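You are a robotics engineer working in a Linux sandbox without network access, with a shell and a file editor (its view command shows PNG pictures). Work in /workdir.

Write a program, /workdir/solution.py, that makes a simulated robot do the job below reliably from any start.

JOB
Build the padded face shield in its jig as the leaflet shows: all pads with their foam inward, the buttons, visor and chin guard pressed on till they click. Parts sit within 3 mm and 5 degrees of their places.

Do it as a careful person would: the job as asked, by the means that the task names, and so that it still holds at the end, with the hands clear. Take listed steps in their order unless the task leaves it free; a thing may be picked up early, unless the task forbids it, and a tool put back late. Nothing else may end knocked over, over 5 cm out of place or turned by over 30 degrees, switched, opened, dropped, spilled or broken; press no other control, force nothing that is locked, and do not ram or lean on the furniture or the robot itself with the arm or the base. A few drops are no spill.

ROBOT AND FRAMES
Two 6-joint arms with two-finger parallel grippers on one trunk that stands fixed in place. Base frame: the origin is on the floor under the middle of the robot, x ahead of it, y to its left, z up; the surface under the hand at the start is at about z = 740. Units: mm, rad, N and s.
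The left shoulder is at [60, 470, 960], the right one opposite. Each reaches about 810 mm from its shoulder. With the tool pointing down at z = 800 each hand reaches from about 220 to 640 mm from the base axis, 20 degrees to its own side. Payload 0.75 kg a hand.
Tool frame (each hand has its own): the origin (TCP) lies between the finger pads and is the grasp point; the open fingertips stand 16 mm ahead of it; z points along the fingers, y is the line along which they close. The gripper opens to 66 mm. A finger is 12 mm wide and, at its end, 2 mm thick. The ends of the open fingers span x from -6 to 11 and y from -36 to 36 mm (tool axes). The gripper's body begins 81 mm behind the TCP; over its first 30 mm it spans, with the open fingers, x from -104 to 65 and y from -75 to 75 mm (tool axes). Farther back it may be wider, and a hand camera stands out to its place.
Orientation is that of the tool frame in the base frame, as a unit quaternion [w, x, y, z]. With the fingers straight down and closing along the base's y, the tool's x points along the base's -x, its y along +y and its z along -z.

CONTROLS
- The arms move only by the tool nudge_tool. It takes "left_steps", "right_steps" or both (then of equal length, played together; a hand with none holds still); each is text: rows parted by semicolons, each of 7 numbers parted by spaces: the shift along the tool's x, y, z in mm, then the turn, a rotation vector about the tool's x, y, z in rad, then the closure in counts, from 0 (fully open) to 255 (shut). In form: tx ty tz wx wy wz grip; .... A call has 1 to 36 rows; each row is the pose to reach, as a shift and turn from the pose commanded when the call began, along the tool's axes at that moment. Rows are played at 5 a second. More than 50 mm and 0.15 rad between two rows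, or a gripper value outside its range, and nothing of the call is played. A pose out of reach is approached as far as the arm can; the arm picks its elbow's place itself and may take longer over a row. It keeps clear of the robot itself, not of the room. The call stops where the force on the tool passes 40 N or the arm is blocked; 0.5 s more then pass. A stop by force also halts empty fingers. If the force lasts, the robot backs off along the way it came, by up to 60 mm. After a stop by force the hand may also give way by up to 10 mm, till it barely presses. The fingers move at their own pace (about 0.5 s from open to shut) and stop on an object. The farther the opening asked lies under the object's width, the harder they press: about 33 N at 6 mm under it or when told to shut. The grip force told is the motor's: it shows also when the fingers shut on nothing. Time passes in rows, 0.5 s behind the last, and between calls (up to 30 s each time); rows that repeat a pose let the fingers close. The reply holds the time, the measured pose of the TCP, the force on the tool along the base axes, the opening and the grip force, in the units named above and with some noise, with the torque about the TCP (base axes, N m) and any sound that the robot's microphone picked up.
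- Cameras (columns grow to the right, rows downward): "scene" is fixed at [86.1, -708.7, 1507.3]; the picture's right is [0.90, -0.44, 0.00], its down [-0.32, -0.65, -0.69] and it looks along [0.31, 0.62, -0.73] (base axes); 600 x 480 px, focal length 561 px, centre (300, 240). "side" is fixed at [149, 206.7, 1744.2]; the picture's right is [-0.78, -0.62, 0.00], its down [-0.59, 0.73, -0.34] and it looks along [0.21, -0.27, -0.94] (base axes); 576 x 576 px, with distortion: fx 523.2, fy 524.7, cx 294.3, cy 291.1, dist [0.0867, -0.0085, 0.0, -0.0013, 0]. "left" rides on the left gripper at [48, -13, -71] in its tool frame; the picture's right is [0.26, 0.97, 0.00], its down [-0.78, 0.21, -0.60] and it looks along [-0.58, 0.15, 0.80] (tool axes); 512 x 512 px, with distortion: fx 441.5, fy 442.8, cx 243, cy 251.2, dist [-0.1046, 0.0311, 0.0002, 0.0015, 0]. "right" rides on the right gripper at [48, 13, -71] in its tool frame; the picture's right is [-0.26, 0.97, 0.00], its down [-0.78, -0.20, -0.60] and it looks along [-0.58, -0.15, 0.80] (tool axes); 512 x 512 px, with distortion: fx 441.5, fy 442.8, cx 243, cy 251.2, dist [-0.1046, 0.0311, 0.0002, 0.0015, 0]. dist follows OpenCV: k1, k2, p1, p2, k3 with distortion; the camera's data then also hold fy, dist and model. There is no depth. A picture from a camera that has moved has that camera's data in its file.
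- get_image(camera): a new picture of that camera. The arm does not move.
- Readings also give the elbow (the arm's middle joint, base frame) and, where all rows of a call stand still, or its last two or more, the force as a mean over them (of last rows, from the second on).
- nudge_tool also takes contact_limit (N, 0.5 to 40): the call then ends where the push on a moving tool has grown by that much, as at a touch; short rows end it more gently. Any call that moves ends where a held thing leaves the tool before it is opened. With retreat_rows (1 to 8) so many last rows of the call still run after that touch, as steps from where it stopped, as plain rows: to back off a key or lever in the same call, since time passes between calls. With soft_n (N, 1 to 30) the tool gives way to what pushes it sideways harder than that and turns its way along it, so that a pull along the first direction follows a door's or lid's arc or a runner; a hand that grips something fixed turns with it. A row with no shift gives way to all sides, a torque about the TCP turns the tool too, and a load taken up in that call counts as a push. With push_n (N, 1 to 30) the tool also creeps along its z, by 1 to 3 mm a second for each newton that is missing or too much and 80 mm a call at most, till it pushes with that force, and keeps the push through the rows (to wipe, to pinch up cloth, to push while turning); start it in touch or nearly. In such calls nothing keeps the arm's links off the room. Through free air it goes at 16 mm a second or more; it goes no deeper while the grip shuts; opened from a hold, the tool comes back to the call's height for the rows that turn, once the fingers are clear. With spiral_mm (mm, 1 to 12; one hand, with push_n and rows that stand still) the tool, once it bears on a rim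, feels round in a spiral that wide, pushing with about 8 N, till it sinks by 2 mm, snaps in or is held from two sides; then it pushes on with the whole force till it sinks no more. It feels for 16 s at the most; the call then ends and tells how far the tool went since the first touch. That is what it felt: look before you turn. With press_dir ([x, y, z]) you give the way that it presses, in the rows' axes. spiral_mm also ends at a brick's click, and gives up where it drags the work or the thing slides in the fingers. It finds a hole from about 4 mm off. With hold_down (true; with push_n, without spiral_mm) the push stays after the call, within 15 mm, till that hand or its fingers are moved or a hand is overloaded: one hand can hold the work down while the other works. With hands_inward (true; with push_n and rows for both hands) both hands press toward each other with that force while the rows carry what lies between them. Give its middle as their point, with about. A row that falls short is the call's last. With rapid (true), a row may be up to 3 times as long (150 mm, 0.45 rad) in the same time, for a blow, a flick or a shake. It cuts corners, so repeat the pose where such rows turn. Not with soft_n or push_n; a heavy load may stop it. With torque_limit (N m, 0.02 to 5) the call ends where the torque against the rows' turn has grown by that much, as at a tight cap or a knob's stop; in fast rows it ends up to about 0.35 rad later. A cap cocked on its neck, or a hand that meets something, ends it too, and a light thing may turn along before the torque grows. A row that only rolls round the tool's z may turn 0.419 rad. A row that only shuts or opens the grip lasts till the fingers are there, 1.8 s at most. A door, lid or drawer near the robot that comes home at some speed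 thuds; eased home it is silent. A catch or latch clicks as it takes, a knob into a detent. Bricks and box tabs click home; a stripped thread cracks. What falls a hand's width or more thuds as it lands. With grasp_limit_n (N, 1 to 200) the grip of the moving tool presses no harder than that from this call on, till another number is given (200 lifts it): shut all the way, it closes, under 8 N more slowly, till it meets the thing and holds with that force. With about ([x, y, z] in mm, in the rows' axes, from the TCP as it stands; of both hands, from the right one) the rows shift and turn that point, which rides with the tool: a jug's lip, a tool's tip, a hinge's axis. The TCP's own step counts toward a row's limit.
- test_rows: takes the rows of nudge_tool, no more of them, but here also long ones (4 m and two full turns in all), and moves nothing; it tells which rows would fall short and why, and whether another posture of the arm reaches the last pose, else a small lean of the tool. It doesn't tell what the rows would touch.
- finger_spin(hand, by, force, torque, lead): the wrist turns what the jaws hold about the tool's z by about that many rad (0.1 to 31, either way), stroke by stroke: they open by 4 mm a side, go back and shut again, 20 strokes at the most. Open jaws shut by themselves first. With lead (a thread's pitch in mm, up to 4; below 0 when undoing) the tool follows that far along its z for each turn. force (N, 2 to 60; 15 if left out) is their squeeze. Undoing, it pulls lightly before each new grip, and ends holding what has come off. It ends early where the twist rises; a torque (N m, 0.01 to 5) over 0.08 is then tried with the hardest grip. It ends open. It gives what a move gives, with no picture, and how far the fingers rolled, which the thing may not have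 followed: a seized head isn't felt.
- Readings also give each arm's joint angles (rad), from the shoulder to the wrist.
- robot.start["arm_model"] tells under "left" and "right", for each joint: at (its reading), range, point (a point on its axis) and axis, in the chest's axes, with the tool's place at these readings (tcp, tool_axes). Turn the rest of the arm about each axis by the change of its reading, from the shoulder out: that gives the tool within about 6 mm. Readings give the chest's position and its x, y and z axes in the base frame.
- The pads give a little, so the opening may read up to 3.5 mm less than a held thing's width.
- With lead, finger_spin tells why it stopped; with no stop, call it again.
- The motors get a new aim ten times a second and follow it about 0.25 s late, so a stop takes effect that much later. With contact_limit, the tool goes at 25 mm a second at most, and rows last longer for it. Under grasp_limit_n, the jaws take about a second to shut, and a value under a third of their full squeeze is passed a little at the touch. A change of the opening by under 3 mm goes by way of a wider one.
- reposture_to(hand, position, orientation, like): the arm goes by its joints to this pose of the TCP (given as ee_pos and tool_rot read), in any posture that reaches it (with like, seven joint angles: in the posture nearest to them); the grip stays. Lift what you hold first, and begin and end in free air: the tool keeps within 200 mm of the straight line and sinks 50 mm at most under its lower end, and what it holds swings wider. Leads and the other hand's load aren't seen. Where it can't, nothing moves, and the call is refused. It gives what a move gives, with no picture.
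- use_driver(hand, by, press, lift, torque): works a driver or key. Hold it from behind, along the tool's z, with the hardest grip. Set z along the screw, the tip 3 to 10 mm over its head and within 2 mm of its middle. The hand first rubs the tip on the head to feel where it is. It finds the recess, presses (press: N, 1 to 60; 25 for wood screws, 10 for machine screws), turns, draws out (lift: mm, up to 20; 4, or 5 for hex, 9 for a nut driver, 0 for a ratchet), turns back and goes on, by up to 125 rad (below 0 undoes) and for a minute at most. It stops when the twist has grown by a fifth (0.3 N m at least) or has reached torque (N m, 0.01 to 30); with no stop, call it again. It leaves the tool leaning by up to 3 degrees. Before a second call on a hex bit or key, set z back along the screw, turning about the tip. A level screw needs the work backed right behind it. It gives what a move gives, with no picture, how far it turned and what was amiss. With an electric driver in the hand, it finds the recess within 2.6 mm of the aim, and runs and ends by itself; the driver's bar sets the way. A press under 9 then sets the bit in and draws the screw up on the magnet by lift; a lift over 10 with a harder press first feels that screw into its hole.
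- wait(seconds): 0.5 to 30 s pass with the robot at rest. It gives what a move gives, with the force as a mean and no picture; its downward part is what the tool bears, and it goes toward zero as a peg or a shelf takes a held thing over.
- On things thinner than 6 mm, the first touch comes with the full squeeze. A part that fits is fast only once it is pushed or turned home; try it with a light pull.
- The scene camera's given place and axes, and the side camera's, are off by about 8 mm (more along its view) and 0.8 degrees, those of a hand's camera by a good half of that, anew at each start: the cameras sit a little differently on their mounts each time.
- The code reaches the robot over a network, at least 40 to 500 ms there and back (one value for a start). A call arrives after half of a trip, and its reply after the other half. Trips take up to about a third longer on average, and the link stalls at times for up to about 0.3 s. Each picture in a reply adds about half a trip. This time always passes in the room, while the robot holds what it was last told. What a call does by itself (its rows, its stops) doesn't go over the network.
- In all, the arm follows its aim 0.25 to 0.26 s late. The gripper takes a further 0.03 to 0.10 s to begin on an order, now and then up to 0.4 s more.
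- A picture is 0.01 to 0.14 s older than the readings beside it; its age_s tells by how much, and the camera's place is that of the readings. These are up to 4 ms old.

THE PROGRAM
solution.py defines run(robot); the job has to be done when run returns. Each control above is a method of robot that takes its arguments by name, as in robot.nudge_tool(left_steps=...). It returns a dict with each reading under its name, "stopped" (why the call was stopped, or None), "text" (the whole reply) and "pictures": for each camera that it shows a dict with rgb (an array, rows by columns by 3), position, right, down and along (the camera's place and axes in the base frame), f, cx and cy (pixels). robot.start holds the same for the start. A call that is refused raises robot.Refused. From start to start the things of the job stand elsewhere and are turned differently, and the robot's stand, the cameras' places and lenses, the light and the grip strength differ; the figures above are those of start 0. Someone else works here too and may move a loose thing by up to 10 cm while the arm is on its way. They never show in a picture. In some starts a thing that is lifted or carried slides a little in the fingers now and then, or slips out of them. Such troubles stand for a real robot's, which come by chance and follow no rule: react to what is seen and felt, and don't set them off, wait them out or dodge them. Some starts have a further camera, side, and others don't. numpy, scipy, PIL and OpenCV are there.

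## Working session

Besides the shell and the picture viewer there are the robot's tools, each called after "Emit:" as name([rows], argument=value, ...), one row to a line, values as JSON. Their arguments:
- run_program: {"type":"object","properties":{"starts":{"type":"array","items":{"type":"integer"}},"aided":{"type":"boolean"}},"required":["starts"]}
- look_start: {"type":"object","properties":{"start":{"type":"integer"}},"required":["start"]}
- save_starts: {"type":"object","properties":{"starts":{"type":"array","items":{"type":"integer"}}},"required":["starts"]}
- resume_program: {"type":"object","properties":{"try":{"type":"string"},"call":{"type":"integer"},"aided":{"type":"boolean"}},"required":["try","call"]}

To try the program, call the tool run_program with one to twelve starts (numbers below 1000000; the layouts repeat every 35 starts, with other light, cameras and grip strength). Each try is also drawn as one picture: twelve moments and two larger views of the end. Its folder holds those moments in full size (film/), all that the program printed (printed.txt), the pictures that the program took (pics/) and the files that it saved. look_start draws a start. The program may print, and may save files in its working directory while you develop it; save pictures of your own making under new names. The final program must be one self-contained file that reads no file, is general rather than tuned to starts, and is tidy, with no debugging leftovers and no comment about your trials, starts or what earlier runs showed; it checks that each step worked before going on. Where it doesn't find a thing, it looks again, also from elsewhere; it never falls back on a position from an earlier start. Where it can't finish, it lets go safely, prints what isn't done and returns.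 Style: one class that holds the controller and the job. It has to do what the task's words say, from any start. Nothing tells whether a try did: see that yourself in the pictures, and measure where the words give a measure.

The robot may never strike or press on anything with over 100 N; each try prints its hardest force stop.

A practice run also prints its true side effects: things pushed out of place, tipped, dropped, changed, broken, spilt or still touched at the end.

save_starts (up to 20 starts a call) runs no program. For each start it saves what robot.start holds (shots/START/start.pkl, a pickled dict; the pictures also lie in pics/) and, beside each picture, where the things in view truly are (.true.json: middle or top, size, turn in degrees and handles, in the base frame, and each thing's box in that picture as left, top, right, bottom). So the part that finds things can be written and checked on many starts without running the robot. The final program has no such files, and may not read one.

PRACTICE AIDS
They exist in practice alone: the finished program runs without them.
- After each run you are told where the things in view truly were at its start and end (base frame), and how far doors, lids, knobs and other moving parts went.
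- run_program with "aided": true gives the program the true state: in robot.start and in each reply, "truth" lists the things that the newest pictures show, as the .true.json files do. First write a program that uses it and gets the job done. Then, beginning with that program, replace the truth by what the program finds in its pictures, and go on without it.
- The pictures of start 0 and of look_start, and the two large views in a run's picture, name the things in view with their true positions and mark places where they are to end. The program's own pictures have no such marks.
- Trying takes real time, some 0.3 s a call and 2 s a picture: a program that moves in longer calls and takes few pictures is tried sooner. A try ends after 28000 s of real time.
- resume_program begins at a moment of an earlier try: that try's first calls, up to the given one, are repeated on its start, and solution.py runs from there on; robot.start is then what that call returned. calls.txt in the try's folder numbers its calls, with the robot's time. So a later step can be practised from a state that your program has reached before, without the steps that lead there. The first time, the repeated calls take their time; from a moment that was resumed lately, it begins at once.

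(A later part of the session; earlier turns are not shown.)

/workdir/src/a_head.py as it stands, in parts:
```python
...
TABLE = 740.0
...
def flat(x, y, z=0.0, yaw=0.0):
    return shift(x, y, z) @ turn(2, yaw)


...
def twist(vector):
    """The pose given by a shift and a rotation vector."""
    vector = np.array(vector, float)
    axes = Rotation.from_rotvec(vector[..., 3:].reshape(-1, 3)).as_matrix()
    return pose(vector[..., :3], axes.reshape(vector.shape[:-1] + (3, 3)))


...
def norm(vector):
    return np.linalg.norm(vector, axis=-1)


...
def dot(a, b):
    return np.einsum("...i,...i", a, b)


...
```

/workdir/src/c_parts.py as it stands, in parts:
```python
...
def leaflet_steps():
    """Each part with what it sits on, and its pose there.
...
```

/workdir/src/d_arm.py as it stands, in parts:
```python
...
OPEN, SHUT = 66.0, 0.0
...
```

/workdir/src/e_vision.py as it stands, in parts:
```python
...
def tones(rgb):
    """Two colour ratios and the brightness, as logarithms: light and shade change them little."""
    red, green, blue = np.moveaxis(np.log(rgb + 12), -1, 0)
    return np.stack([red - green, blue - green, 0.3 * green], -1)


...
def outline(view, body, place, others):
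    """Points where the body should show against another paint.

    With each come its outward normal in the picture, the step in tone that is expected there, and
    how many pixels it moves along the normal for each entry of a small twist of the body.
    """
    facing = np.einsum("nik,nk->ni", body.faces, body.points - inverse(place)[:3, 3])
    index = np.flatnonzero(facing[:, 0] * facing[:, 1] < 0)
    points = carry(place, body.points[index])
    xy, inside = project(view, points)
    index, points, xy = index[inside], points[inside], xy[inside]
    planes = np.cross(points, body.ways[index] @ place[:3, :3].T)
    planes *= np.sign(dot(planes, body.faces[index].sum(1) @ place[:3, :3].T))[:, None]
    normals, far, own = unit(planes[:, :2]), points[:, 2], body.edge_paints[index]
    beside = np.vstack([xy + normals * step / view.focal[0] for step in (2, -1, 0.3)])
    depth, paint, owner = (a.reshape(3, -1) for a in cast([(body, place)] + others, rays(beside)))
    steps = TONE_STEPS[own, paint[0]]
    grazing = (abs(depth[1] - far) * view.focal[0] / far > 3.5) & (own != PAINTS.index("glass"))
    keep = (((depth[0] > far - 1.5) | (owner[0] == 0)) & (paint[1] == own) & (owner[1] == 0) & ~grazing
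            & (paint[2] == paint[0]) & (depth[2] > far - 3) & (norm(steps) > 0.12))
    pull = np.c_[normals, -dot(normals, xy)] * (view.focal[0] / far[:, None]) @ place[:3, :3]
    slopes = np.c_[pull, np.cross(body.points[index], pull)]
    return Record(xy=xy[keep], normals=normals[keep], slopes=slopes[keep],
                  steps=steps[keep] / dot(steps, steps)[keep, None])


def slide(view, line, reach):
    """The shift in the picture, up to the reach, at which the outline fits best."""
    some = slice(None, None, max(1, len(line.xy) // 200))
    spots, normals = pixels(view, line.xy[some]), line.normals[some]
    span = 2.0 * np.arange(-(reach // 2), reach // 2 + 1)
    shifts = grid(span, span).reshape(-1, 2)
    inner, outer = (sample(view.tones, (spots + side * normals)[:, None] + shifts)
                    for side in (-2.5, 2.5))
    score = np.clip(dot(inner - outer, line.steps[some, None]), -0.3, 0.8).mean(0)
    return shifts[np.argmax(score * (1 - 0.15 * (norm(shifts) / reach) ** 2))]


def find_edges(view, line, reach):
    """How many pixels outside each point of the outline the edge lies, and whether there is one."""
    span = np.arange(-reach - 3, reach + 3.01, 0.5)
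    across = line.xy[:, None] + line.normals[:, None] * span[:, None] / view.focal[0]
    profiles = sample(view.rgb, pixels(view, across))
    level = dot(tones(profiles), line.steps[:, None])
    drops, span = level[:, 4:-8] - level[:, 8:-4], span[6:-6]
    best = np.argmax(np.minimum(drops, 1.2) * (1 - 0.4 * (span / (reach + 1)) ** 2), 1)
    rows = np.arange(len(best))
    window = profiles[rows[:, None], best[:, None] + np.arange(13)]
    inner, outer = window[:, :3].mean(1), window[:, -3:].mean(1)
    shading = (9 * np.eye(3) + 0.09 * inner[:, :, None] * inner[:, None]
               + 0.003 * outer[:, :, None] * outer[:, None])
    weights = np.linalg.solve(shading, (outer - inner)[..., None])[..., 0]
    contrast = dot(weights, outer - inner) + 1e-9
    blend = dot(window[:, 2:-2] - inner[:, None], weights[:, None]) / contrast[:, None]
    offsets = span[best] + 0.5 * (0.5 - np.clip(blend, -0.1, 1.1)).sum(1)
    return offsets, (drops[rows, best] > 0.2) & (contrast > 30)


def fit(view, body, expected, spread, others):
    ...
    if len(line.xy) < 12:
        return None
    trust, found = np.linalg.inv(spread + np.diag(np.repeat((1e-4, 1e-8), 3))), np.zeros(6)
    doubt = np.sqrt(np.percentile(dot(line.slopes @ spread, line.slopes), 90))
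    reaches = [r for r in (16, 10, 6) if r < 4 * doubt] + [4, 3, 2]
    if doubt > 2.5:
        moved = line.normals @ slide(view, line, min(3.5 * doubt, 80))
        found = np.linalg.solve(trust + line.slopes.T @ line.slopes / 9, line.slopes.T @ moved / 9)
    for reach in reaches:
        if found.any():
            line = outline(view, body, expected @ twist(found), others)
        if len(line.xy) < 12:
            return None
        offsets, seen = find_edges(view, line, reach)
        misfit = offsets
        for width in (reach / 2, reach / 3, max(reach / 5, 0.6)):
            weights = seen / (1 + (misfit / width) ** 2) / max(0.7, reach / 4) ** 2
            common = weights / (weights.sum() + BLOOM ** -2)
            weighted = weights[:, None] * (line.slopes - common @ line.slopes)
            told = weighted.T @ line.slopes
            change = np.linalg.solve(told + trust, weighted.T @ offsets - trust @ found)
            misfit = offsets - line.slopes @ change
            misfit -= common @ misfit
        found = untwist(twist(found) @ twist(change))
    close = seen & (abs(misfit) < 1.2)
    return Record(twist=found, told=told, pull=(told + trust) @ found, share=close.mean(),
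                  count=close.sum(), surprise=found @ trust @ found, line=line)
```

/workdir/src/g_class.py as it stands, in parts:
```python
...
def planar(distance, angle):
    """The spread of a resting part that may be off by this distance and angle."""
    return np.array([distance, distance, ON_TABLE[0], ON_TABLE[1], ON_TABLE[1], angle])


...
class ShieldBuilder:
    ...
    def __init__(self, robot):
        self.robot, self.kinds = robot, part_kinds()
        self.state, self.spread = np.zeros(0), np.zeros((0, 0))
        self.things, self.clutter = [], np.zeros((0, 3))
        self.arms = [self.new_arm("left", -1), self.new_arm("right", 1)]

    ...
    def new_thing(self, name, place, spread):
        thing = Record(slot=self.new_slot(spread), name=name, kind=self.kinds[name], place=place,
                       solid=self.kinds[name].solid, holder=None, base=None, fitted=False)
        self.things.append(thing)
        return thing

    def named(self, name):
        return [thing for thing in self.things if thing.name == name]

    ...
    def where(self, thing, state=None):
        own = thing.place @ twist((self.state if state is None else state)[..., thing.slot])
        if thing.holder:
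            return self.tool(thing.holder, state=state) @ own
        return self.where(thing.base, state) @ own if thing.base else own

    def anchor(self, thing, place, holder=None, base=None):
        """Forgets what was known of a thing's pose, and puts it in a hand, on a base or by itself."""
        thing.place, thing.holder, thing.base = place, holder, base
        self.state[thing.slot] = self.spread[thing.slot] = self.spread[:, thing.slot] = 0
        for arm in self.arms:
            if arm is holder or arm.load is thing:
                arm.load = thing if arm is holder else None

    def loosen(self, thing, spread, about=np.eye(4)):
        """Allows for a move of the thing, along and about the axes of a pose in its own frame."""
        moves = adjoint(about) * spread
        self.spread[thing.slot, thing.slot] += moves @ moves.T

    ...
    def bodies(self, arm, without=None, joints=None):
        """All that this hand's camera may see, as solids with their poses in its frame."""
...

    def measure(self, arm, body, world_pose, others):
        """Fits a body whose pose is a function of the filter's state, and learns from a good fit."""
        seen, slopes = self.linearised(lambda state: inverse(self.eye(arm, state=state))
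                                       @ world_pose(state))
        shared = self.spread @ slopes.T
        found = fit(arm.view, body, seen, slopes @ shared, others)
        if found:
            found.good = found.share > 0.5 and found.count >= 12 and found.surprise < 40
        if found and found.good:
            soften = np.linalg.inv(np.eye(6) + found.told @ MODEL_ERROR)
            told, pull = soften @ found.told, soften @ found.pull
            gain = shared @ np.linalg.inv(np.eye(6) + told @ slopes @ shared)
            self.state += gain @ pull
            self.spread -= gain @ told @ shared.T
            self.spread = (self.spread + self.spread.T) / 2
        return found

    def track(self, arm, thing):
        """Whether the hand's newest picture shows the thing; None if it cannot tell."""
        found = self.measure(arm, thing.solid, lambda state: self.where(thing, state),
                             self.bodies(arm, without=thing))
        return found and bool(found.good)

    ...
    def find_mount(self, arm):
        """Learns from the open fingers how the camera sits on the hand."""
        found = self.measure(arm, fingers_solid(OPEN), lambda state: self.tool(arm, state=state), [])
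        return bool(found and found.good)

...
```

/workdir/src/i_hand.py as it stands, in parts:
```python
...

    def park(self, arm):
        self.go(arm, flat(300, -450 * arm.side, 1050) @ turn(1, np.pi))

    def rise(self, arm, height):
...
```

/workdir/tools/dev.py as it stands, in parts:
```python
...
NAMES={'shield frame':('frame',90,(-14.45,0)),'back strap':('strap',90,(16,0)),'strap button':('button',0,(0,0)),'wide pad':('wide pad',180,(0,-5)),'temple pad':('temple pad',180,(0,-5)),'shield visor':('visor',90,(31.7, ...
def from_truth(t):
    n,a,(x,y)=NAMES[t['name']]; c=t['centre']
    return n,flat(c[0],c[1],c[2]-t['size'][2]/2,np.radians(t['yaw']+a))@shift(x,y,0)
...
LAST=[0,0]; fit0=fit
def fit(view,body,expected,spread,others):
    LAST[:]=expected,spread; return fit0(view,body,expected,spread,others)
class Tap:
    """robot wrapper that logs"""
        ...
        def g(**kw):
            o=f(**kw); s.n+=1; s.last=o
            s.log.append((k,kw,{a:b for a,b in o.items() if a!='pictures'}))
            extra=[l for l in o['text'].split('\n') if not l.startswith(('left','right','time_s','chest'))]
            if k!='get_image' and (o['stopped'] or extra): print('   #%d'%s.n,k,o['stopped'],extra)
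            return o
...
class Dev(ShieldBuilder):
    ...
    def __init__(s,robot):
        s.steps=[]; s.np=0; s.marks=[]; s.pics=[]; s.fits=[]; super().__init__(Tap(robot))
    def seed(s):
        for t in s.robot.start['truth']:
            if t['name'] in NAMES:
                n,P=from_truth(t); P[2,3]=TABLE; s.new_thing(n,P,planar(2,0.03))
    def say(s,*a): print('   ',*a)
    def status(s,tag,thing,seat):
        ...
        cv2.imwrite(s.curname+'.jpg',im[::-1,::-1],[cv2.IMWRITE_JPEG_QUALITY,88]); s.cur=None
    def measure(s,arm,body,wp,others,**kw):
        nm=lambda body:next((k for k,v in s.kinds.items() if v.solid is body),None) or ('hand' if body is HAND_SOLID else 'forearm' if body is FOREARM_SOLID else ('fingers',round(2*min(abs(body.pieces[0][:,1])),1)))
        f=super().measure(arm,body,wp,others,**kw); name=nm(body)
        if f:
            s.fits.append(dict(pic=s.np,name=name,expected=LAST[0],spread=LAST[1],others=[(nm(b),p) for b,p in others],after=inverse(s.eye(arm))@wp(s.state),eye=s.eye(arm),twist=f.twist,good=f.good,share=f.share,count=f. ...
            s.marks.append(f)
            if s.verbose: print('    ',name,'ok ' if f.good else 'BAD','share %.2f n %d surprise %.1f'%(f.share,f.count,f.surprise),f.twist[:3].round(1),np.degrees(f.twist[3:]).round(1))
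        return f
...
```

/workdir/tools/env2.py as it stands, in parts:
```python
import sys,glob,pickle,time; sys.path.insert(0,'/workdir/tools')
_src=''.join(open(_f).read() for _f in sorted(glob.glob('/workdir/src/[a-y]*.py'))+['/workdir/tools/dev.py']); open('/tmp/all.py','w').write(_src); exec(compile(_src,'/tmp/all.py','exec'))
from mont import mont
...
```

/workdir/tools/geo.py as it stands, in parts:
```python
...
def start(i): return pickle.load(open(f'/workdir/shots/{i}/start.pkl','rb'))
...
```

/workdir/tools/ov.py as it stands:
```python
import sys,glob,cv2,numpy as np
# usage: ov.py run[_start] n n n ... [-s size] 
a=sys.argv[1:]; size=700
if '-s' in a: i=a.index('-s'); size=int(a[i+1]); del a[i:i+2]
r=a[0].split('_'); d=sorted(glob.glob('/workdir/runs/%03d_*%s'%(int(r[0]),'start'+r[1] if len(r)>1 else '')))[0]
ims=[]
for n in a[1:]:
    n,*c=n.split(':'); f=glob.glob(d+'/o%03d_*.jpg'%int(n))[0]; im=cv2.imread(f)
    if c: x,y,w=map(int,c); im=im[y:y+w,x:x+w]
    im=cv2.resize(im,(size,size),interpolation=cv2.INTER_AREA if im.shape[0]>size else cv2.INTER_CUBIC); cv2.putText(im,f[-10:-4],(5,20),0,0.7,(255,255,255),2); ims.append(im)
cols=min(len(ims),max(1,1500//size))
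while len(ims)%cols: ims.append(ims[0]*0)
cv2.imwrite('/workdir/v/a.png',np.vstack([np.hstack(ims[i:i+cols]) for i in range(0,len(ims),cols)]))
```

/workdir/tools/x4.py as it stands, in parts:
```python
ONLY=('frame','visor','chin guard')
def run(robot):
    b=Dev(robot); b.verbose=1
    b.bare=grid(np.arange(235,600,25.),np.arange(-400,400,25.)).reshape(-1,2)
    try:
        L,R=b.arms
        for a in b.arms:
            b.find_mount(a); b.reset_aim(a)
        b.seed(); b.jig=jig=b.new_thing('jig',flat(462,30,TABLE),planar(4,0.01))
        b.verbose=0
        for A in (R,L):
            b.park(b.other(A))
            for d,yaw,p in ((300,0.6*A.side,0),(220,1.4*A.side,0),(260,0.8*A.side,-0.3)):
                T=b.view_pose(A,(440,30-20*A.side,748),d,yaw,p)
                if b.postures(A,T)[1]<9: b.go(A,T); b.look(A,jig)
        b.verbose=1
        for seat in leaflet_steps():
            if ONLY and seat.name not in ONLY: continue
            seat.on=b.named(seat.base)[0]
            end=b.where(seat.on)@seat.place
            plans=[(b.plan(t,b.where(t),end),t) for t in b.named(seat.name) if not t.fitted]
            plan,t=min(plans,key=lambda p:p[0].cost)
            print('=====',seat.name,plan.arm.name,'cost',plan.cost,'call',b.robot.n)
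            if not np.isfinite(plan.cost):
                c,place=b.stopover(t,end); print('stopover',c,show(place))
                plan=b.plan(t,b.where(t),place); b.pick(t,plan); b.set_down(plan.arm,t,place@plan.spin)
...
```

```bash
cd /workdir; grep -v "^     \(wide\|temple\|button\|strap\|jig\)" runs/021_start2/printed.txt | cut -c1-175 | sed -n '/===== visor/,/===== chin/p' | grep -v "chin guard"| head -150
```

```text
===== visor right cost 4.735670583158882 call 56
 pic o015_r #59 (670.0 -323.3 933.3 | 0.1 35.1 yaw -134.9) gap 21.8
     visor ok  share 0.90 n 46 surprise 2.6 [ 1.2  0.4 -1.2] [0.2 0.3 0.3]
   settle 1 calls, left 0.82 [ 0.4  -0.71  0.09]
   settle 3 calls, left 0.76 [-0.7   0.1  -1.06]
   settle 2 calls, left 0.15 [ 0.05  0.07 -0.42]
 pic o016_r #66 (671.3 -322.8 895.8 | -0.1 35.2 yaw -134.2) gap 21.8
     visor ok  share 0.77 n 48 surprise 0.2 [-0.   0.3 -0.2] [-0.   0.   0.1]
    off [-0.72  0.38  0.02] [ 0.01 -0.25 -0.12] gap 0.3
 pic o017_r #69 (671.1 -323.7 926.8 | 0.2 35.3 yaw -134.4) gap 0.3
     visor ok  share 0.82 n 32 surprise 19.3 [-19.6  -9.  -10.1] [-3.6  8.1 -0.7]
 pic o018_r #71 (520.4 -45.7 946.6 | -2.9 43.1 yaw -137.8) gap 0.6
     visor BAD share 0.23 n 9 surprise 0.2 [-0.1  0.  -0. ] [-0.1 -0.1  0.1]
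   settle 2 calls, left 3.42 [-0.07  3.26  3.79]
      hover    #73 (0.0 2.8 30.2 | 0.2 -0.1 yaw -0.2) sd [3.8 3.5 3.3] [1.2 1.5 0.8] F [8.4 7.7 1.1] gap 0.6
 pic o019_l #75 (455.3 72.9 965.7 | -23.8 -12.1 yaw -173.0) gap 11.3
     frame ok  share 0.81 n 306 surprise 6.9 [-1.3  1.3  1.9] [ 0.5  0.4 -0.3]
     visor BAD share 0.04 n 3 surprise 9.0 [-5.9  1.8 -2.6] [-0.5  0.7  1.6]
      watched  #75 (0.0 2.5 29.9 | -0.0 -0.5 yaw -0.1) sd [3.8 3.5 3.3] [1.2 1.5 0.8] F [ 3.8  3.9 -0.1] gap 0.6
 pic o020_l #77 (458.9 76.7 966.6 | -23.8 -12.1 yaw -172.6) gap 11.3
     frame ok  share 0.83 n 313 surprise 1.8 [-0.   0.2 -0. ] [ 0.2 -0.  -0. ]
     visor BAD share 0.06 n 6 surprise 11.1 [-4.5  4.6  1.3] [0.1 0.3 1.8]
      watched  #77 (-0.6 2.1 29.6 | -0.2 -0.4 yaw 0.0) sd [3.8 3.5 3.3] [1.2 1.5 0.8] F [2.6 2.2 0. ] gap 0.6
   settle 3 calls, left 7.41 [ 4.7  4.7 12.3]
 pic o021_r #81 (524.8 -46.1 936.3 | -2.1 45.1 yaw -139.6) gap 0.6
     visor BAD share 0.23 n 9 surprise 1.0 [0.  0.2 0. ] [-0.1 -0.1  0.2]
   settle 8 calls, left 6.54 [ 4.05  4.35 10.6 ]
      gate     #89 (4.0 4.0 27.4 | 0.9 -0.7 yaw -0.3) sd [3.8 3.5 3.3] [1.2 1.5 0.8] F [-8.4 -8.1  6. ] gap 0.6
      push 0   #90 (2.4 2.7 27.0 | 0.8 -0.2 yaw -0.6) sd [3.8 3.5 3.3] [1.2 1.5 0.8] F [ 3.9  4.4 -2.6] gap 0.6
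      push 3   #91 (0.9 0.9 26.2 | 0.5 0.1 yaw -0.7) sd [3.8 3.5 3.3] [1.2 1.5 0.8] F [4.8 5.1 1.3] gap 0.6
 pic o022_l #92 (459.1 76.6 966.4 | -23.8 -12.1 yaw -172.7) gap 11.3
     frame ok  share 0.80 n 304 surprise 28.0 [-0.8 -0.2 -0. ] [ 0.   0.1 -0.4]
     visor BAD share 0.05 n 4 surprise 15.8 [-1.3  9.   3.4] [ 1.7 -1.2  1.9]
      stuck    #92 (1.2 1.2 26.2 | 0.5 0.1 yaw -0.5) sd [3.8 3.5 3.3] [1.2 1.5 0.8] F [4.8 5.1 1.3] gap 0.6
   settle 2 calls, left 2.56 [0.3  2.32 3.82]
 pic o023_r #95 (522.4 -46.6 933.6 | -2.0 44.1 yaw -139.5) gap 0.6
     visor BAD share 0.40 n 17 surprise 23.0 [ 1.1 -2.8  0. ] [-0.2 -0.4 -0.6]
   settle 2 calls, left 1.65 [-0.1   1.62 -0.14]
      hover    #97 (-0.1 1.5 26.2 | 0.5 -0.1 yaw -0.1) sd [4.8 4.4 4.3] [1.6 2.  0.8] F [ 0.7  3.7 -2.7] gap 0.6
 pic o024_l #99 (457.8 71.9 965.3 | -24.1 -11.7 yaw -172.8) gap 11.3
     frame ok  share 0.83 n 305 surprise 25.6 [ 0.1 -0.7  0.2] [ 0.  -0.  -0.8]
     visor BAD share 0.09 n 7 surprise 12.8 [-3.6  6.3  1.8] [ 1.1 -0.3  1.2]
      watched  #99 (-0.9 2.3 26.6 | 0.3 -0.2 yaw 0.7) sd [4.8 4.4 4.3] [1.6 2.  0.8] F [ 3.1  3.6 -2. ] gap 0.6
 pic o025_l #101 (456.3 71.9 962.7 | -23.9 -11.9 yaw -172.7) gap 11.3
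     frame ok  share 0.84 n 313 surprise 9.1 [ 0.   0.2 -0.1] [ 0.1  0.  -0.2]
     visor BAD share 0.05 n 4 surprise 17.3 [-4.9  6.9  0.8] [0.7 0.  2.1]
      watched  #101 (-1.5 1.9 26.5 | 0.1 -0.2 yaw 1.0) sd [4.8 4.4 4.3] [1.6 2.  0.8] F [ 1.1  3.3 -1.6] gap 0.6
   settle 3 calls, left 4.51 [2.68 2.83 8.68]
 pic o026_r #105 (521.7 -48.5 933.0 | -2.1 45.1 yaw -139.9) gap 0.6
     visor BAD share 0.43 n 18 surprise 24.5 [ 1.3 -3.   0. ] [-0.2 -0.4 -0.6]
   settle 8 calls, left 4.46 [2.4  2.84 9.56]
      gate     #113 (2.3 2.8 26.6 | 1.0 -0.9 yaw -0.1) sd [4.8 4.4 4.3] [1.6 2.  0.8] F [-7.7 -7.9  4.5] gap 0.6
      push 0   #114 (0.5 1.5 26.3 | 0.8 -0.6 yaw -0.2) sd [4.8 4.4 4.3] [1.6 2.  0.8] F [ 6.3  6.1 -1.7] gap 0.6
      push 3   #115 (-0.7 0.0 25.6 | 0.6 -0.3 yaw -0.4) sd [4.8 4.4 4.3] [1.6 2.  0.8] F [ 4.6  4.5 -0.3] gap 0.6
 pic o027_l #116 (455.9 71.5 962.9 | -23.9 -12.1 yaw -172.7) gap 11.3
     frame ok  share 0.82 n 303 surprise 16.6 [ 0.2 -0.2  0.1] [-0.  -0.  -0.3]
     visor BAD share 0.05 n 4 surprise 27.7 [-2.8 11.6  4.2] [ 2.3 -1.9  2.9]
      stuck    #116 (-0.8 0.3 25.6 | 0.6 -0.3 yaw -0.3) sd [4.8 4.4 4.3] [1.6 2.  0.8] F [ 4.6  4.5 -0.3] gap 0.6
   settle 2 calls, left 2.02 [-1.48  1.02  3.46]
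 pic o028_r #119 (519.5 -49.3 933.7 | -2.2 44.3 yaw -140.0) gap 0.6
     visor BAD share 0.33 n 13 surprise 19.2 [ 0.6 -2.8  0. ] [-0.2 -0.5 -0.3]
   settle 2 calls, left 1.52 [-1.19  0.88 -0.62]
      hover    #121 (-1.3 0.7 26.0 | 0.4 -0.5 yaw -0.1) sd [5.7 5.2 5.2] [1.9 2.4 0.8] F [ 4.8  4.3 -0.6] gap 0.6
 pic o029_l #123 (455.9 71.2 963.6 | -23.9 -12.1 yaw -172.8) gap 11.3
     frame ok  share 0.85 n 317 surprise 1.5 [ 0. -0. -0.] [ 0.   0.  -0.2]
     visor BAD share 0.05 n 4 surprise 21.3 [-5.4  8.6  2.1] [ 1.2 -0.1  2.3]
      watched  #123 (-1.6 1.0 26.4 | 0.4 -0.5 yaw 0.1) sd [5.7 5.2 5.2] [1.9 2.4 0.8] F [ 3.7  3.5 -2.6] gap 0.6
 pic o030_l #125 (455.8 70.8 963.6 | -23.7 -12.1 yaw -172.7) gap 11.3
     frame ok  share 0.82 n 308 surprise 0.4 [-0.   0.1  0.1] [ 0.  0. -0.]
     visor BAD share 0.05 n 4 surprise 19.8 [-4.5  8.7  2.3] [ 1.4 -0.5  2.4]
      watched  #125 (-1.9 1.0 26.6 | 0.4 -0.5 yaw 0.2) sd [5.7 5.2 5.2] [1.9 2.4 0.8] F [ 2.1  2.5 -0.4] gap 0.6
   settle 3 calls, left 4.57 [2.65 2.98 8.43]
 pic o031_r #129 (521.5 -47.8 933.7 | -2.6 44.9 yaw -139.3) gap 0.6
     visor BAD share 0.42 n 17 surprise 26.2 [ 0.8 -3.3  0. ] [-0.2 -0.5 -0.5]
   settle 8 calls, left 4.58 [2.81 2.74 9.24]
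      gate     #137 (2.7 2.9 26.2 | 0.4 -0.9 yaw 0.2) sd [5.7 5.2 5.2] [1.9 2.4 0.8] F [-7.3 -7.5  5.7] gap 0.6
      push 0   #138 (0.8 1.9 25.9 | 0.3 -0.2 yaw -0.3) sd [5.7 5.2 5.2] [1.9 2.4 0.8] F [ 1.8  1.  -1.9] gap 0.6
      push 3   #139 (-0.2 -0.0 25.0 | 0.2 0.1 yaw -0.6) sd [5.7 5.2 5.2] [1.9 2.4 0.8] F [ 3.1  2.1 -0.5] gap 0.6
 pic o032_l #140 (456.3 69.9 963.5 | -23.7 -12.1 yaw -172.8) gap 11.3
     frame ok  share 0.82 n 305 surprise 1.3 [ 0.3 -0.   0. ] [ 0. -0. -0.]
     visor BAD share 0.11 n 9 surprise 29.5 [-0.4 13.   5.7] [ 3.5 -3.4  3.4]
      stuck    #140 (-0.3 -0.0 25.0 | 0.2 0.1 yaw -0.6) sd [5.7 5.2 5.2] [1.9 2.4 0.8] F [ 3.1  2.1 -0.5] gap 0.6
   settle 2 calls, left 1.18 [-0.08  0.91  2.73]
 pic o033_r #143 (520.4 -48.8 933.5 | -2.3 44.0 yaw -140.3) gap 0.6
     visor BAD share 0.33 n 13 surprise 14.7 [ 0.6 -2.7  0.1] [-0.2 -0.6 -0.2]
   settle 2 calls, left 2.84 [-2.16  1.81 -0.49]
      hover    #145 (-2.3 1.6 25.8 | 0.2 -0.0 yaw -0.2) sd [6.3 5.6 5.8] [2.2 2.7 0.8] F [ 0.2  1.5 -2.5] gap 0.6
 pic o034_l #147 (454.3 71.2 963.2 | -23.7 -12.2 yaw -172.9) gap 11.3
     frame ok  share 0.84 n 313 surprise 1.2 [-0.4 -0.2  0.1] [-0.   0.1 -0. ]
     visor BAD share 0.09 n 8 surprise 6.7 [ 1.2 -4.  -3.2] [-1.2  0.1 -0.6]
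      watched  #147 (-1.9 1.8 26.6 | 0.3 -0.1 yaw -0.2) sd [6.3 5.6 5.8] [2.2 2.7 0.8] F [ 0.9  0.9 -2.3] gap 0.6
 pic o035_l #149 (455.2 71.3 965.3 | -24.1 -12.1 yaw -172.7) gap 11.3
     frame ok  share 0.85 n 318 surprise 0.4 [ 0.1  0.1 -0. ] [ 0. -0. -0.]
     visor BAD share 0.05 n 5 surprise 1.3 [1.6 1.2 2.2] [ 0.7 -1.3  0.5]
      watched  #149 (-1.5 1.3 27.1 | 0.2 -0.3 yaw -0.1) sd [6.3 5.6 5.8] [2.2 2.7 0.8] F [ 0.7  1.6 -0.8] gap 0.6
   settle 3 calls, left 4.10 [2.11 2.77 8.55]
 pic o036_r #153 (521.6 -47.3 934.3 | -2.5 44.5 yaw -140.1) gap 0.6
     visor BAD share 0.41 n 17 surprise 18.2 [ 0.8 -3.2  0.1] [-0.3 -0.7 -0.2]
   settle 8 calls, left 4.90 [2.54 3.44 9.38]
      gate     #161 (2.4 3.6 26.4 | 0.1 -0.9 yaw 0.2) sd [6.3 5.6 5.8] [2.2 2.7 0.8] F [-9.4 -9.9  4.3] gap 0.6
      push 0   #162 (-0.2 2.7 25.7 | -0.1 -0.2 yaw -0.1) sd [6.3 5.6 5.8] [2.2 2.7 0.8] F [ 2.4  2.  -0.5] gap 0.6
      push 3   #163 (-1.6 0.5 24.8 | -0.6 0.2 yaw -0.3) sd [6.3 5.6 5.8] [2.2 2.7 0.8] F [-0.1  0.   0. ] gap 0.6
 pic o037_l #164 (456.2 71.0 965.1 | -24.1 -12.1 yaw -172.7) gap 11.3
     frame ok  share 0.83 n 302 surprise 0.6 [ 0.1 -0.  -0.1] [ 0. -0. -0.]
     visor BAD share 0.06 n 5 surprise 27.9 [ 1.1 12.5  5.6] [ 3.3 -3.   3.3]
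      stuck    #164 (-1.6 0.5 24.8 | -0.6 0.2 yaw -0.3) sd [6.3 5.6 5.8] [2.2 2.7 0.8] F [-0.1  0.   0. ] gap 0.6
   settle 2 calls, left 3.69 [-0.17  3.56  3.05]
 pic o038_r #167 (521.2 -46.4 934.0 | -2.4 44.1 yaw -139.7) gap 0.6
     visor BAD share 0.38 n 15 surprise 16.7 [ 0.6 -3.2  0.2] [-0.3 -0.7 -0.2]
   settle 1 calls, left 0.36 [-0.02  0.03  0.95]
      hover    #168 (-0.1 -0.0 27.2 | -0.5 0.1 yaw -0.1) sd [7.  6.2 6.4] [2.5 3.  0.9] F [-6.4 -5.4 -4.3] gap 0.6
 pic o039_l #170 (457.2 69.1 964.3 | -23.8 -12.2 yaw -172.7) gap 11.3
     frame ok  share 0.86 n 325 surprise 0.2 [0.  0.1 0.1] [ 0.  0. -0.]
     visor BAD share 0.07 n 6 surprise 22.1 [-0.6 11.1  7.2] [ 3.4 -1.8  1.8]
      watched  #170 (0.5 0.7 28.9 | -0.4 0.0 yaw 0.0) sd [7.  6.2 6.4] [2.5 3.  0.9] F [-3.9 -3.4 -2.8] gap 0.6
 pic o040_l #172 (458.1 69.5 967.7 | -23.8 -12.1 yaw -173.0) gap 11.3
     frame ok  share 0.86 n 329 surprise 0.4 [ 0.1  0.  -0.1] [ 0.  0. -0.]
     visor BAD share 0.05 n 5 surprise 21.7 [-2.7  9.5  3.8] [ 2.2 -0.9  2.5]
      watched  #172 (1.1 0.9 30.3 | -0.4 -0.1 yaw -0.1) sd [7.  6.2 6.4] [2.5 3.  0.9] F [-1.6 -2.1 -2.1] gap 0.6
   settle 3 calls, left 4.81 [3.39 2.53 8.91]
 pic o041_r #176 (521.7 -48.2 933.9 | -2.6 44.9 yaw -140.0) gap 0.6
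     visor BAD share 0.38 n 15 surprise 15.1 [ 0.5 -3.   0.2] [-0.3 -0.7 -0.1]
   settle 8 calls, left 5.36 [3.64 3.09 9.59]
      gate     #184 (3.5 3.1 26.8 | 0.3 -1.2 yaw -0.1) sd [7.  6.3 6.5] [2.5 3.  0.9] F [-6.2 -4.8  7. ] gap 0.6
      push 0   #185 (1.5 2.2 26.3 | 0.3 -0.5 yaw -0.6) sd [7.  6.3 6.5] [2.5 3.  0.9] F [ 1.2  1.1 -1.6] gap 0.6
      push 3   #186 (-0.7 1.5 25.3 | 0.0 -0.2 yaw -0.4) sd [7.  6.3 6.5] [2.5 3.  0.9] F [1.  2.  0.2] gap 0.6
 pic o042_l #187 (458.7 69.7 967.6 | -23.7 -12.1 yaw -173.0) gap 11.3
     frame ok  share 0.82 n 311 surprise 0.5 [-0.   0.2  0.1] [ 0.  0. -0.]
     visor BAD share 0.08 n 7 surprise 12.4 [ 4.5 11.4  8. ] [ 4.  -4.2  2. ]
      stuck    #187 (-0.7 1.5 25.3 | 0.0 -0.2 yaw -0.4) sd [7.  6.3 6.5] [2.5 3.  0.9] F [1.  2.  0.2] gap 0.6
   settle 2 calls, left 2.53 [0.01 2.36 3.27]
      push 0   #190 (-0.3 3.3 26.0 | 0.2 -0.7 yaw 0.2) sd [7.  6.3 6.5] [2.5 3.  0.9] F [8.1 9.2 3.9] gap 0.6
      push 3   #191 (-0.6 0.6 25.4 | -0.2 -0.6 yaw -0.2) sd [7.  6.3 6.5] [2.5 3.  0.9] F [1.7 0.  1.2] gap 0.6
      push 6   #192 (-1.0 0.3 25.1 | -0.2 -0.4 yaw -0.3) sd [7.  6.3 6.5] [2.5 3.  0.9] F [-4.5 -5.   9. ] gap 0.6
      push 9   #193 (-0.8 0.2 24.9 | -0.2 -0.4 yaw -0.3) sd [7.  6.3 6.5] [2.5 3.  0.9] F [-4.7 -4.2 11. ] gap 0.6
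      push 12  #194 (-1.4 -0.8 24.1 | -0.3 -0.2 yaw -0.5) sd [7.  6.3 6.5] [2.5 3.  0.9] F [ 0.2 -0.9 14.8] gap 0.6
      push 15  #195 (-5.7 -6.2 22.0 | -0.6 0.2 yaw -0.7) sd [7.  6.3 6.5] [2.5 3.  0.9] F [ 5.1  4.5 17.2] gap 0.9
      push 15  #196 (-3.2 -6.6 21.7 | -0.5 -0.2 yaw -0.9) sd [7.  6.3 6.5] [2.5 3.  0.9] F [-4.2 -3.5 20.1] gap 0.9
      push 18  #197 (-1.1 -8.1 20.9 | -0.4 0.8 yaw -2.0) sd [7.  6.3 6.5] [2.5 3.  0.9] F [-10.7  -9.8  18.7] gap 1.2
      push 21  #198 (1.4 -12.6 19.2 | 0.0 1.7 yaw -2.8) sd [7.  6.3 6.5] [2.5 3.  0.9] F [-6.  -6.4 23.4] gap 1.4
      push 24  #199 (2.2 -16.9 16.8 | -0.2 2.2 yaw -3.1) sd [7.  6.3 6.5] [2.5 3.  0.9] F [ -7.3 -10.7  25.6] gap 2.0
      push 24  #200 (2.1 -17.5 16.0 | -0.3 2.2 yaw -2.9) sd [7.  6.3 6.5] [2.5 3.  0.9] F [-3.7 -5.9 30.2] gap 2.0
      push 27  #201 (3.6 -20.1 15.1 | -0.5 2.2 yaw -3.2) sd [7.  6.3 6.5] [2.5 3.  0.9] F [ -8.7 -12.   29.7] gap 2.3
 pic o043_r #202 (527.4 -66.7 925.7 | -1.2 41.6 yaw -144.4) gap 2.3
     visor BAD share 0.47 n 17 surprise 3.7 [ 1.3  1.2 -0.9] [ 0.6 -0.6 -0. ]
      pressed  #202 (3.5 -19.4 14.7 | -0.4 2.4 yaw -3.1) sd [6.9 6.2 6.4] [2.5 3.  0.8] F [ -8.7 -12.   29.7] gap 2.3
 pic o044_r #206 (525.8 -66.2 963.5 | -1.2 41.1 yaw -144.1) gap 11.6
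     visor BAD share 0.05 n 3 surprise 40.9 [-0.7  1.3 11.4] [-3.5 -0.7 -2. ]
      end      #206 (-2.1 -13.5 15.9 | 0.3 3.0 yaw -3.3) sd [1. 1. 2.] [1.1 1.1 1.1]
 pic o045_l #207 (459.1 69.9 966.2 | -23.6 -12.2 yaw -173.0) gap 11.3
```

```bash
cd /workdir; rm -f v/a.png; python3 tools/ov.py 21 16 17 18 19 -s 740
```

```text
(no output)
```

View /workdir/v/a.png

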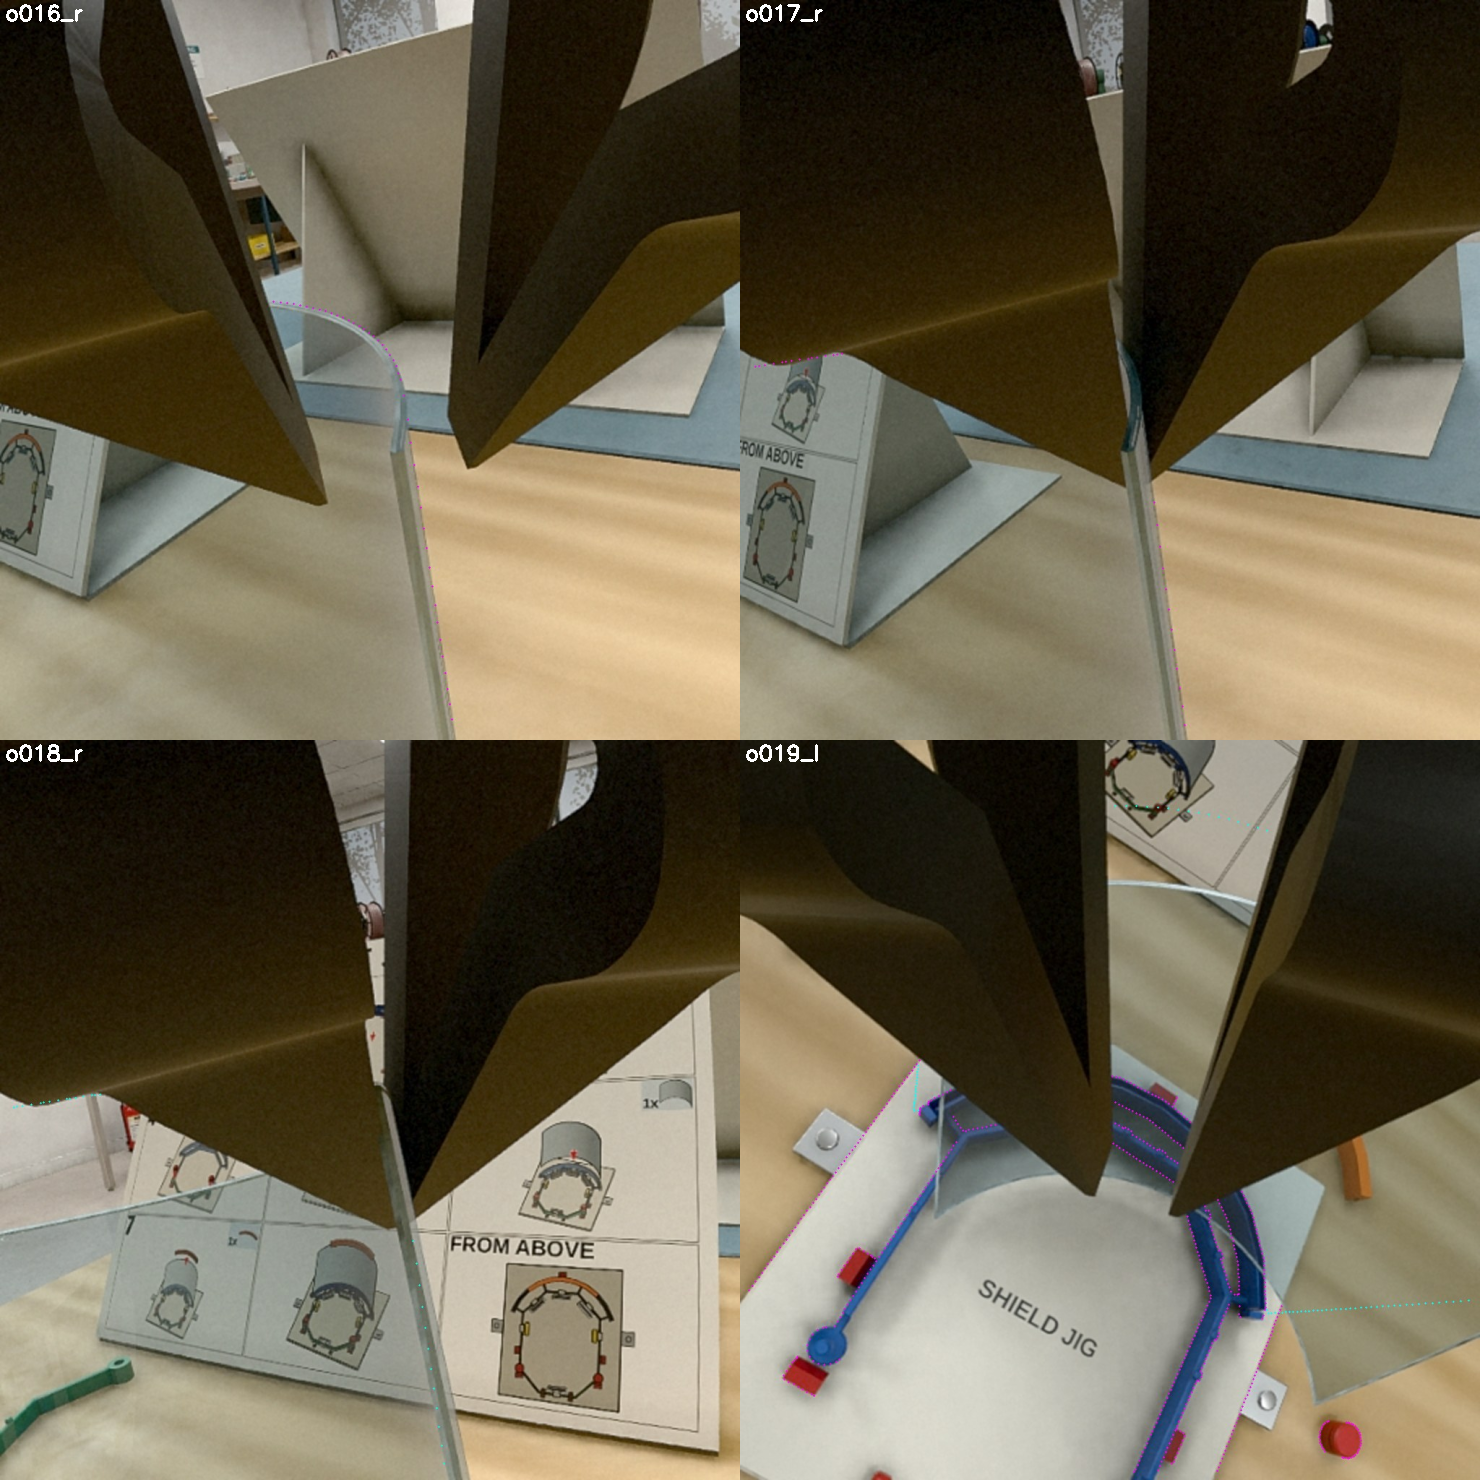

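```bash
cd /workdir; cat > tools/ed.py <<'E'
def sub(f,a,b,n=1):
    f='/workdir/'+f; s=open(f).read(); assert s.count(a)>=1,(f,a); open(f,'w').write(s.replace(a,b) if n==0 else s.replace(a,b,n))
def between(f,a,b,new):
    f='/workdir/'+f; s=open(f).read(); i=s.index(a); j=s.index(b,i) if b else len(s); open(f,'w').write(s[:i]+new+s[j:])
A,B,C,D,E,F,G,H,I='src/a_head.py src/b_solids.py src/c_parts.py src/d_arm.py src/e_vision.py src/f_find.py src/g_class.py src/h_plan.py src/i_hand.py'.split()
E
python3 - <<'X'
exec(open('/workdir/tools/ed.py').read())
sub(E,'''                  steps=steps[keep] / dot(steps, steps)[keep, None])
''','''                  steps=steps[keep])


def likeness(steps, expected):
    """How much of the expected step in tone there is in each step; little in a far greater one."""
    size = norm(expected)
    return np.minimum(dot(steps, expected) / size ** 2, 3.2 - norm(steps) / size)
''')
sub(E,'np.clip(dot(inner - outer, line.steps[some, None]), -0.3, 0.8)','np.clip(likeness(inner - outer, line.steps[some, None]), -0.3, 0.8)')
sub(E,'''    level = dot(tones(profiles), line.steps[:, None])
    drops, span = level[:, 4:-8] - level[:, 8:-4], span[6:-6]
''','''    level = tones(profiles)
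    drops, span = likeness(level[:, 4:-8] - level[:, 8:-4], line.steps[:, None]), span[6:-6]
''')
sub(E,'''    return offsets, (drops[rows, best] > 0.2) & (contrast > 30)''','''    alike = np.minimum(drops[rows, best], likeness(tones(inner) - tones(outer), line.steps))
    return offsets, (alike > 0.2) & (contrast > 30)''')
between(E,'def fit(','    for reach in reaches:','''def fit(view, body, expected, spread, others, found=np.zeros(6)):
    """Fits a body to the picture's edges, from its expected pose and that pose's covariance.

    Gives the twist found, what the edges tell about it, and the share of the outline that was seen;
    None where too little of the body is in view.
    """
    line = outline(view, body, expected @ twist(found), others)
    if len(line.xy) < 12:
        return None
    trust = np.linalg.inv(spread + np.diag(np.repeat((1e-4, 1e-8), 3)))
    doubt = np.sqrt(np.percentile(dot(line.slopes @ spread, line.slopes), 90))
    reaches = [r for r in (16, 10, 6) if r < 4 * doubt] + [4, 3, 2]
    if doubt > 2.5:
        moved = line.normals @ slide(view, line, min(3.5 * doubt, 80))
        found = found + np.linalg.solve(9 * trust + line.slopes.T @ line.slopes, line.slopes.T @ moved)
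''')
between(E,'    close = seen &',None,'''    close, surprise = seen & (abs(misfit) < 1.2), found @ trust @ found
    return Record(twist=found, told=told, pull=(told + trust) @ found, share=close.mean(),
                  count=close.sum(), surprise=surprise, line=line,
                  good=bool(close.mean() > 0.55 and close.sum() >= 12 and surprise < 40))


def best_fit(view, body, expected, spread, others, tries):
    """The best of several fits, each but the first begun at a pose drawn from the covariance."""
    starts = np.random.default_rng(0).multivariate_normal(np.zeros(6), spread, tries, method="eigh")
    starts[0] = 0
    fits = filter(None, (fit(view, body, expected, spread, others, start) for start in starts))
    return max(fits, key=lambda found: found.count * found.share ** 2, default=None)


''')
sub(G,'def measure(self, arm, body, world_pose, others):','def measure(self, arm, body, world_pose, others, tries=1):')
sub(G,'''        found = fit(arm.view, body, seen, slopes @ shared, others)
        if found:
            found.good = found.share > 0.5 and found.count >= 12 and found.surprise < 40
''','''        found = best_fit(arm.view, body, seen, slopes @ shared, others, tries)
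''')
sub(G,'def track(self, arm, thing):','def track(self, arm, thing, tries=1):')
sub(G,'''self.bodies(arm, without=thing))
        return found and bool(found.good)''','''self.bodies(arm, without=thing), tries)
        return found and found.good''')
sub(G,'return bool(found and found.good)','return found and found.good')
sub(I,'''    def park(self, arm):
''','''    def park(self, arm):
        arm.opening = OPEN
''')
sub('tools/dev.py','''def fit(view,body,expected,spread,others):
    LAST[:]=expected,spread; return fit0(view,body,expected,spread,others)''','''def fit(view,body,expected,spread,others,*a):
    LAST[:]=expected,spread; return fit0(view,body,expected,spread,others,*a)''')
sub('tools/dev.py','def measure(s,arm,body,wp,others,**kw):','def measure(s,arm,body,wp,others,*a,**kw):')
sub('tools/dev.py','super().measure(arm,body,wp,others,**kw)','super().measure(arm,body,wp,others,*a,**kw)')
sub('tools/dev.py','''s.fits=[]; super().__init__(Tap(robot))''','''s.fits=[]; tap=Tap(robot)
        if len(robot.start.get('pictures',{}))<3:
            rows=';'.join(['0 0 -30 0 0 0 %d'%150]+['0 0 -60 0 0 0 0']*3)
            st=dict(robot.nudge_tool(left_steps=rows,right_steps=rows)); st=dict(robot.wait(seconds=1)); st['pictures']={}; T={}
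            for h in ('left','right','scene'):
                r=robot.get_image(camera=h); st['pictures'][h]=r['pictures'][h]; T.update({(t['name'],tuple(t['centre'])):t for t in r.get('truth',[])})
            st['truth']=list(T.values()); tap.start=st; s.np=3; s.pics=[None]*3
        super().__init__(tap)''')
between('tools/dev.py','    def seed(s):','    def say(','''    def seed(s,jig):
        s.jig=s.new_thing('jig',jig,planar(4,0.01)); s.seats=leaflet_steps()
        for t in s.robot.start['truth']:
            if t['name'] in NAMES:
                n,P=from_truth(t); s.new_thing(n,P,planar(2,0.03))
        for seat in s.seats:
            seat.done=False
            if not s.named(seat.base): continue
            seat.on=s.named(seat.base)[0]
            for t in s.named(seat.name):
                if norm(t.place[:3,3]-(s.where(seat.on)@seat.place)[:3,3])<12 and not t.base:
                    s.anchor(t,seat.place,base=seat.on); s.loosen(t,planar(0.7,0.01)); t.fitted=seat.done=True
        for t in s.things:
            if not t.base: t.place[2,3]=TABLE
        print('seeded',[(t.name,t.fitted) for t in s.things])
''')
sub('tools/x4.py',"b.seed(); b.jig=jig=b.new_thing('jig',flat(462,30,TABLE),planar(4,0.01))","b.seed(flat(462,30,TABLE)); jig=b.jig")
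sub('tools/x4.py',"""        for seat in leaflet_steps():
            if ONLY and seat.name not in ONLY: continue""","""        for seat in b.seats:
            if seat.done or ONLY and seat.name not in ONLY: continue""")
X
sed -i 's/^for f,view,body,others in fits(16):/for f,view,body,others in fits(21):/' /tmp/t1.py; python3 /tmp/t1.py
cat > /tmp/t3.py <<'E'
exec(open('/workdir/tools/env2.py').read())
for f,view,body,others in fits(21):
    if f['name']=='visor' and f['pic'] in (15,16,17,19,20,22):
        for k,tries in ((1,1),(3,16)):
            t=time.time(); g=best_fit(view,body,f['expected'],f['spread']*k*k,others,tries)
            if g: print(f['pic'],k,g.good,'%.2f %d %.1f'%(g.share,g.count,g.surprise),g.twist[:3],np.degrees(g.twist[3:]),time.time()-t)
E
python3 /tmp/t3.py
```

```text
jig 35 share pct [0.72 0.83 0.83] n [ 28.4 119. ] surp [0.93 6.3 ] good before 0.9714285714285714 now 0.9714285714285714
strap 7 share pct [0.71 0.91 0.99] n [20.3 53. ] surp [0.84 1.57] good before 1.0 now 1.0
temple pad 10 share pct [0.45 0.57 0.75] n [12.35 32.  ] surp [1.16 2.55] good before 1.0 now 0.8
button 28 share pct [0.95 1.   1.  ] n [18.35 40.  ] surp [0.55 4.42] good before 1.0 now 1.0
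chin guard 25 share pct [0.21 0.79 0.98] n [13.2 47. ] surp [ 1.45 20.03] good before 0.88 now 0.88
frame 32 share pct [0.81 0.82 0.85] n [ 43.2 217.5] surp [ 2.03 16.27] good before 1.0 now 1.0
visor 42 share pct [0.01 0.03 0.05] n [1. 4.] surp [ 6.81 20.12] good before 0.16666666666666666 now 0.16666666666666666
wide pad 13 share pct [0.76 0.91 0.98] n [18.8 61. ] surp [0.56 2.48] good before 1.0 now 1.0
38.074652671813965
15 1 True 0.92 47 2.6 [ 1.25  0.37 -1.23] [0.19 0.32 0.34] 0.32926034927368164
15 3 True 0.98 51 1.6 [ 4.07  2.46 -3.13] [ 0.82  0.44 -0.46] 5.625911235809326
16 1 True 0.77 48 0.2 [-0.04  0.26 -0.21] [-0.02  0.02  0.14] 0.3296687602996826
16 3 True 0.80 64 0.6 [-0.36  1.72 -0.2 ] [-0.06  0.04  1.18] 7.343010663986206
17 1 True 0.90 28 0.8 [0.05 2.59 1.23] [ 0.99  0.05 -0.25] 0.46856045722961426
17 3 True 0.93 38 0.3 [-1.72  3.85  1.3 ] [ 1.01 -0.01  1.11] 7.858035326004028
19 1 False 0.05 5 10.4 [0.7  8.25 4.74] [ 2.08 -1.48  0.83] 0.7355902194976807
19 3 True 0.79 103 16.9 [-36.87 -32.51 -19.85] [-10.25  14.73  -0.25] 13.490678071975708
20 1 False 0.03 3 8.8 [-4.02  4.39  0.73] [0.28 0.4  1.22] 0.728987455368042
20 3 True 0.81 109 16.7 [-37.2  -32.04 -20.26] [-10.08  14.57  -0.41] 13.315314054489136
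22 1 False 0.05 4 15.0 [0.85 9.49 5.63] [ 2.19 -1.37  0.74] 0.7485244274139404
22 3 True 0.74 91 12.3 [-32.49 -27.55 -19.44] [-8.5  13.03 -0.43] 14.6096773147583
```

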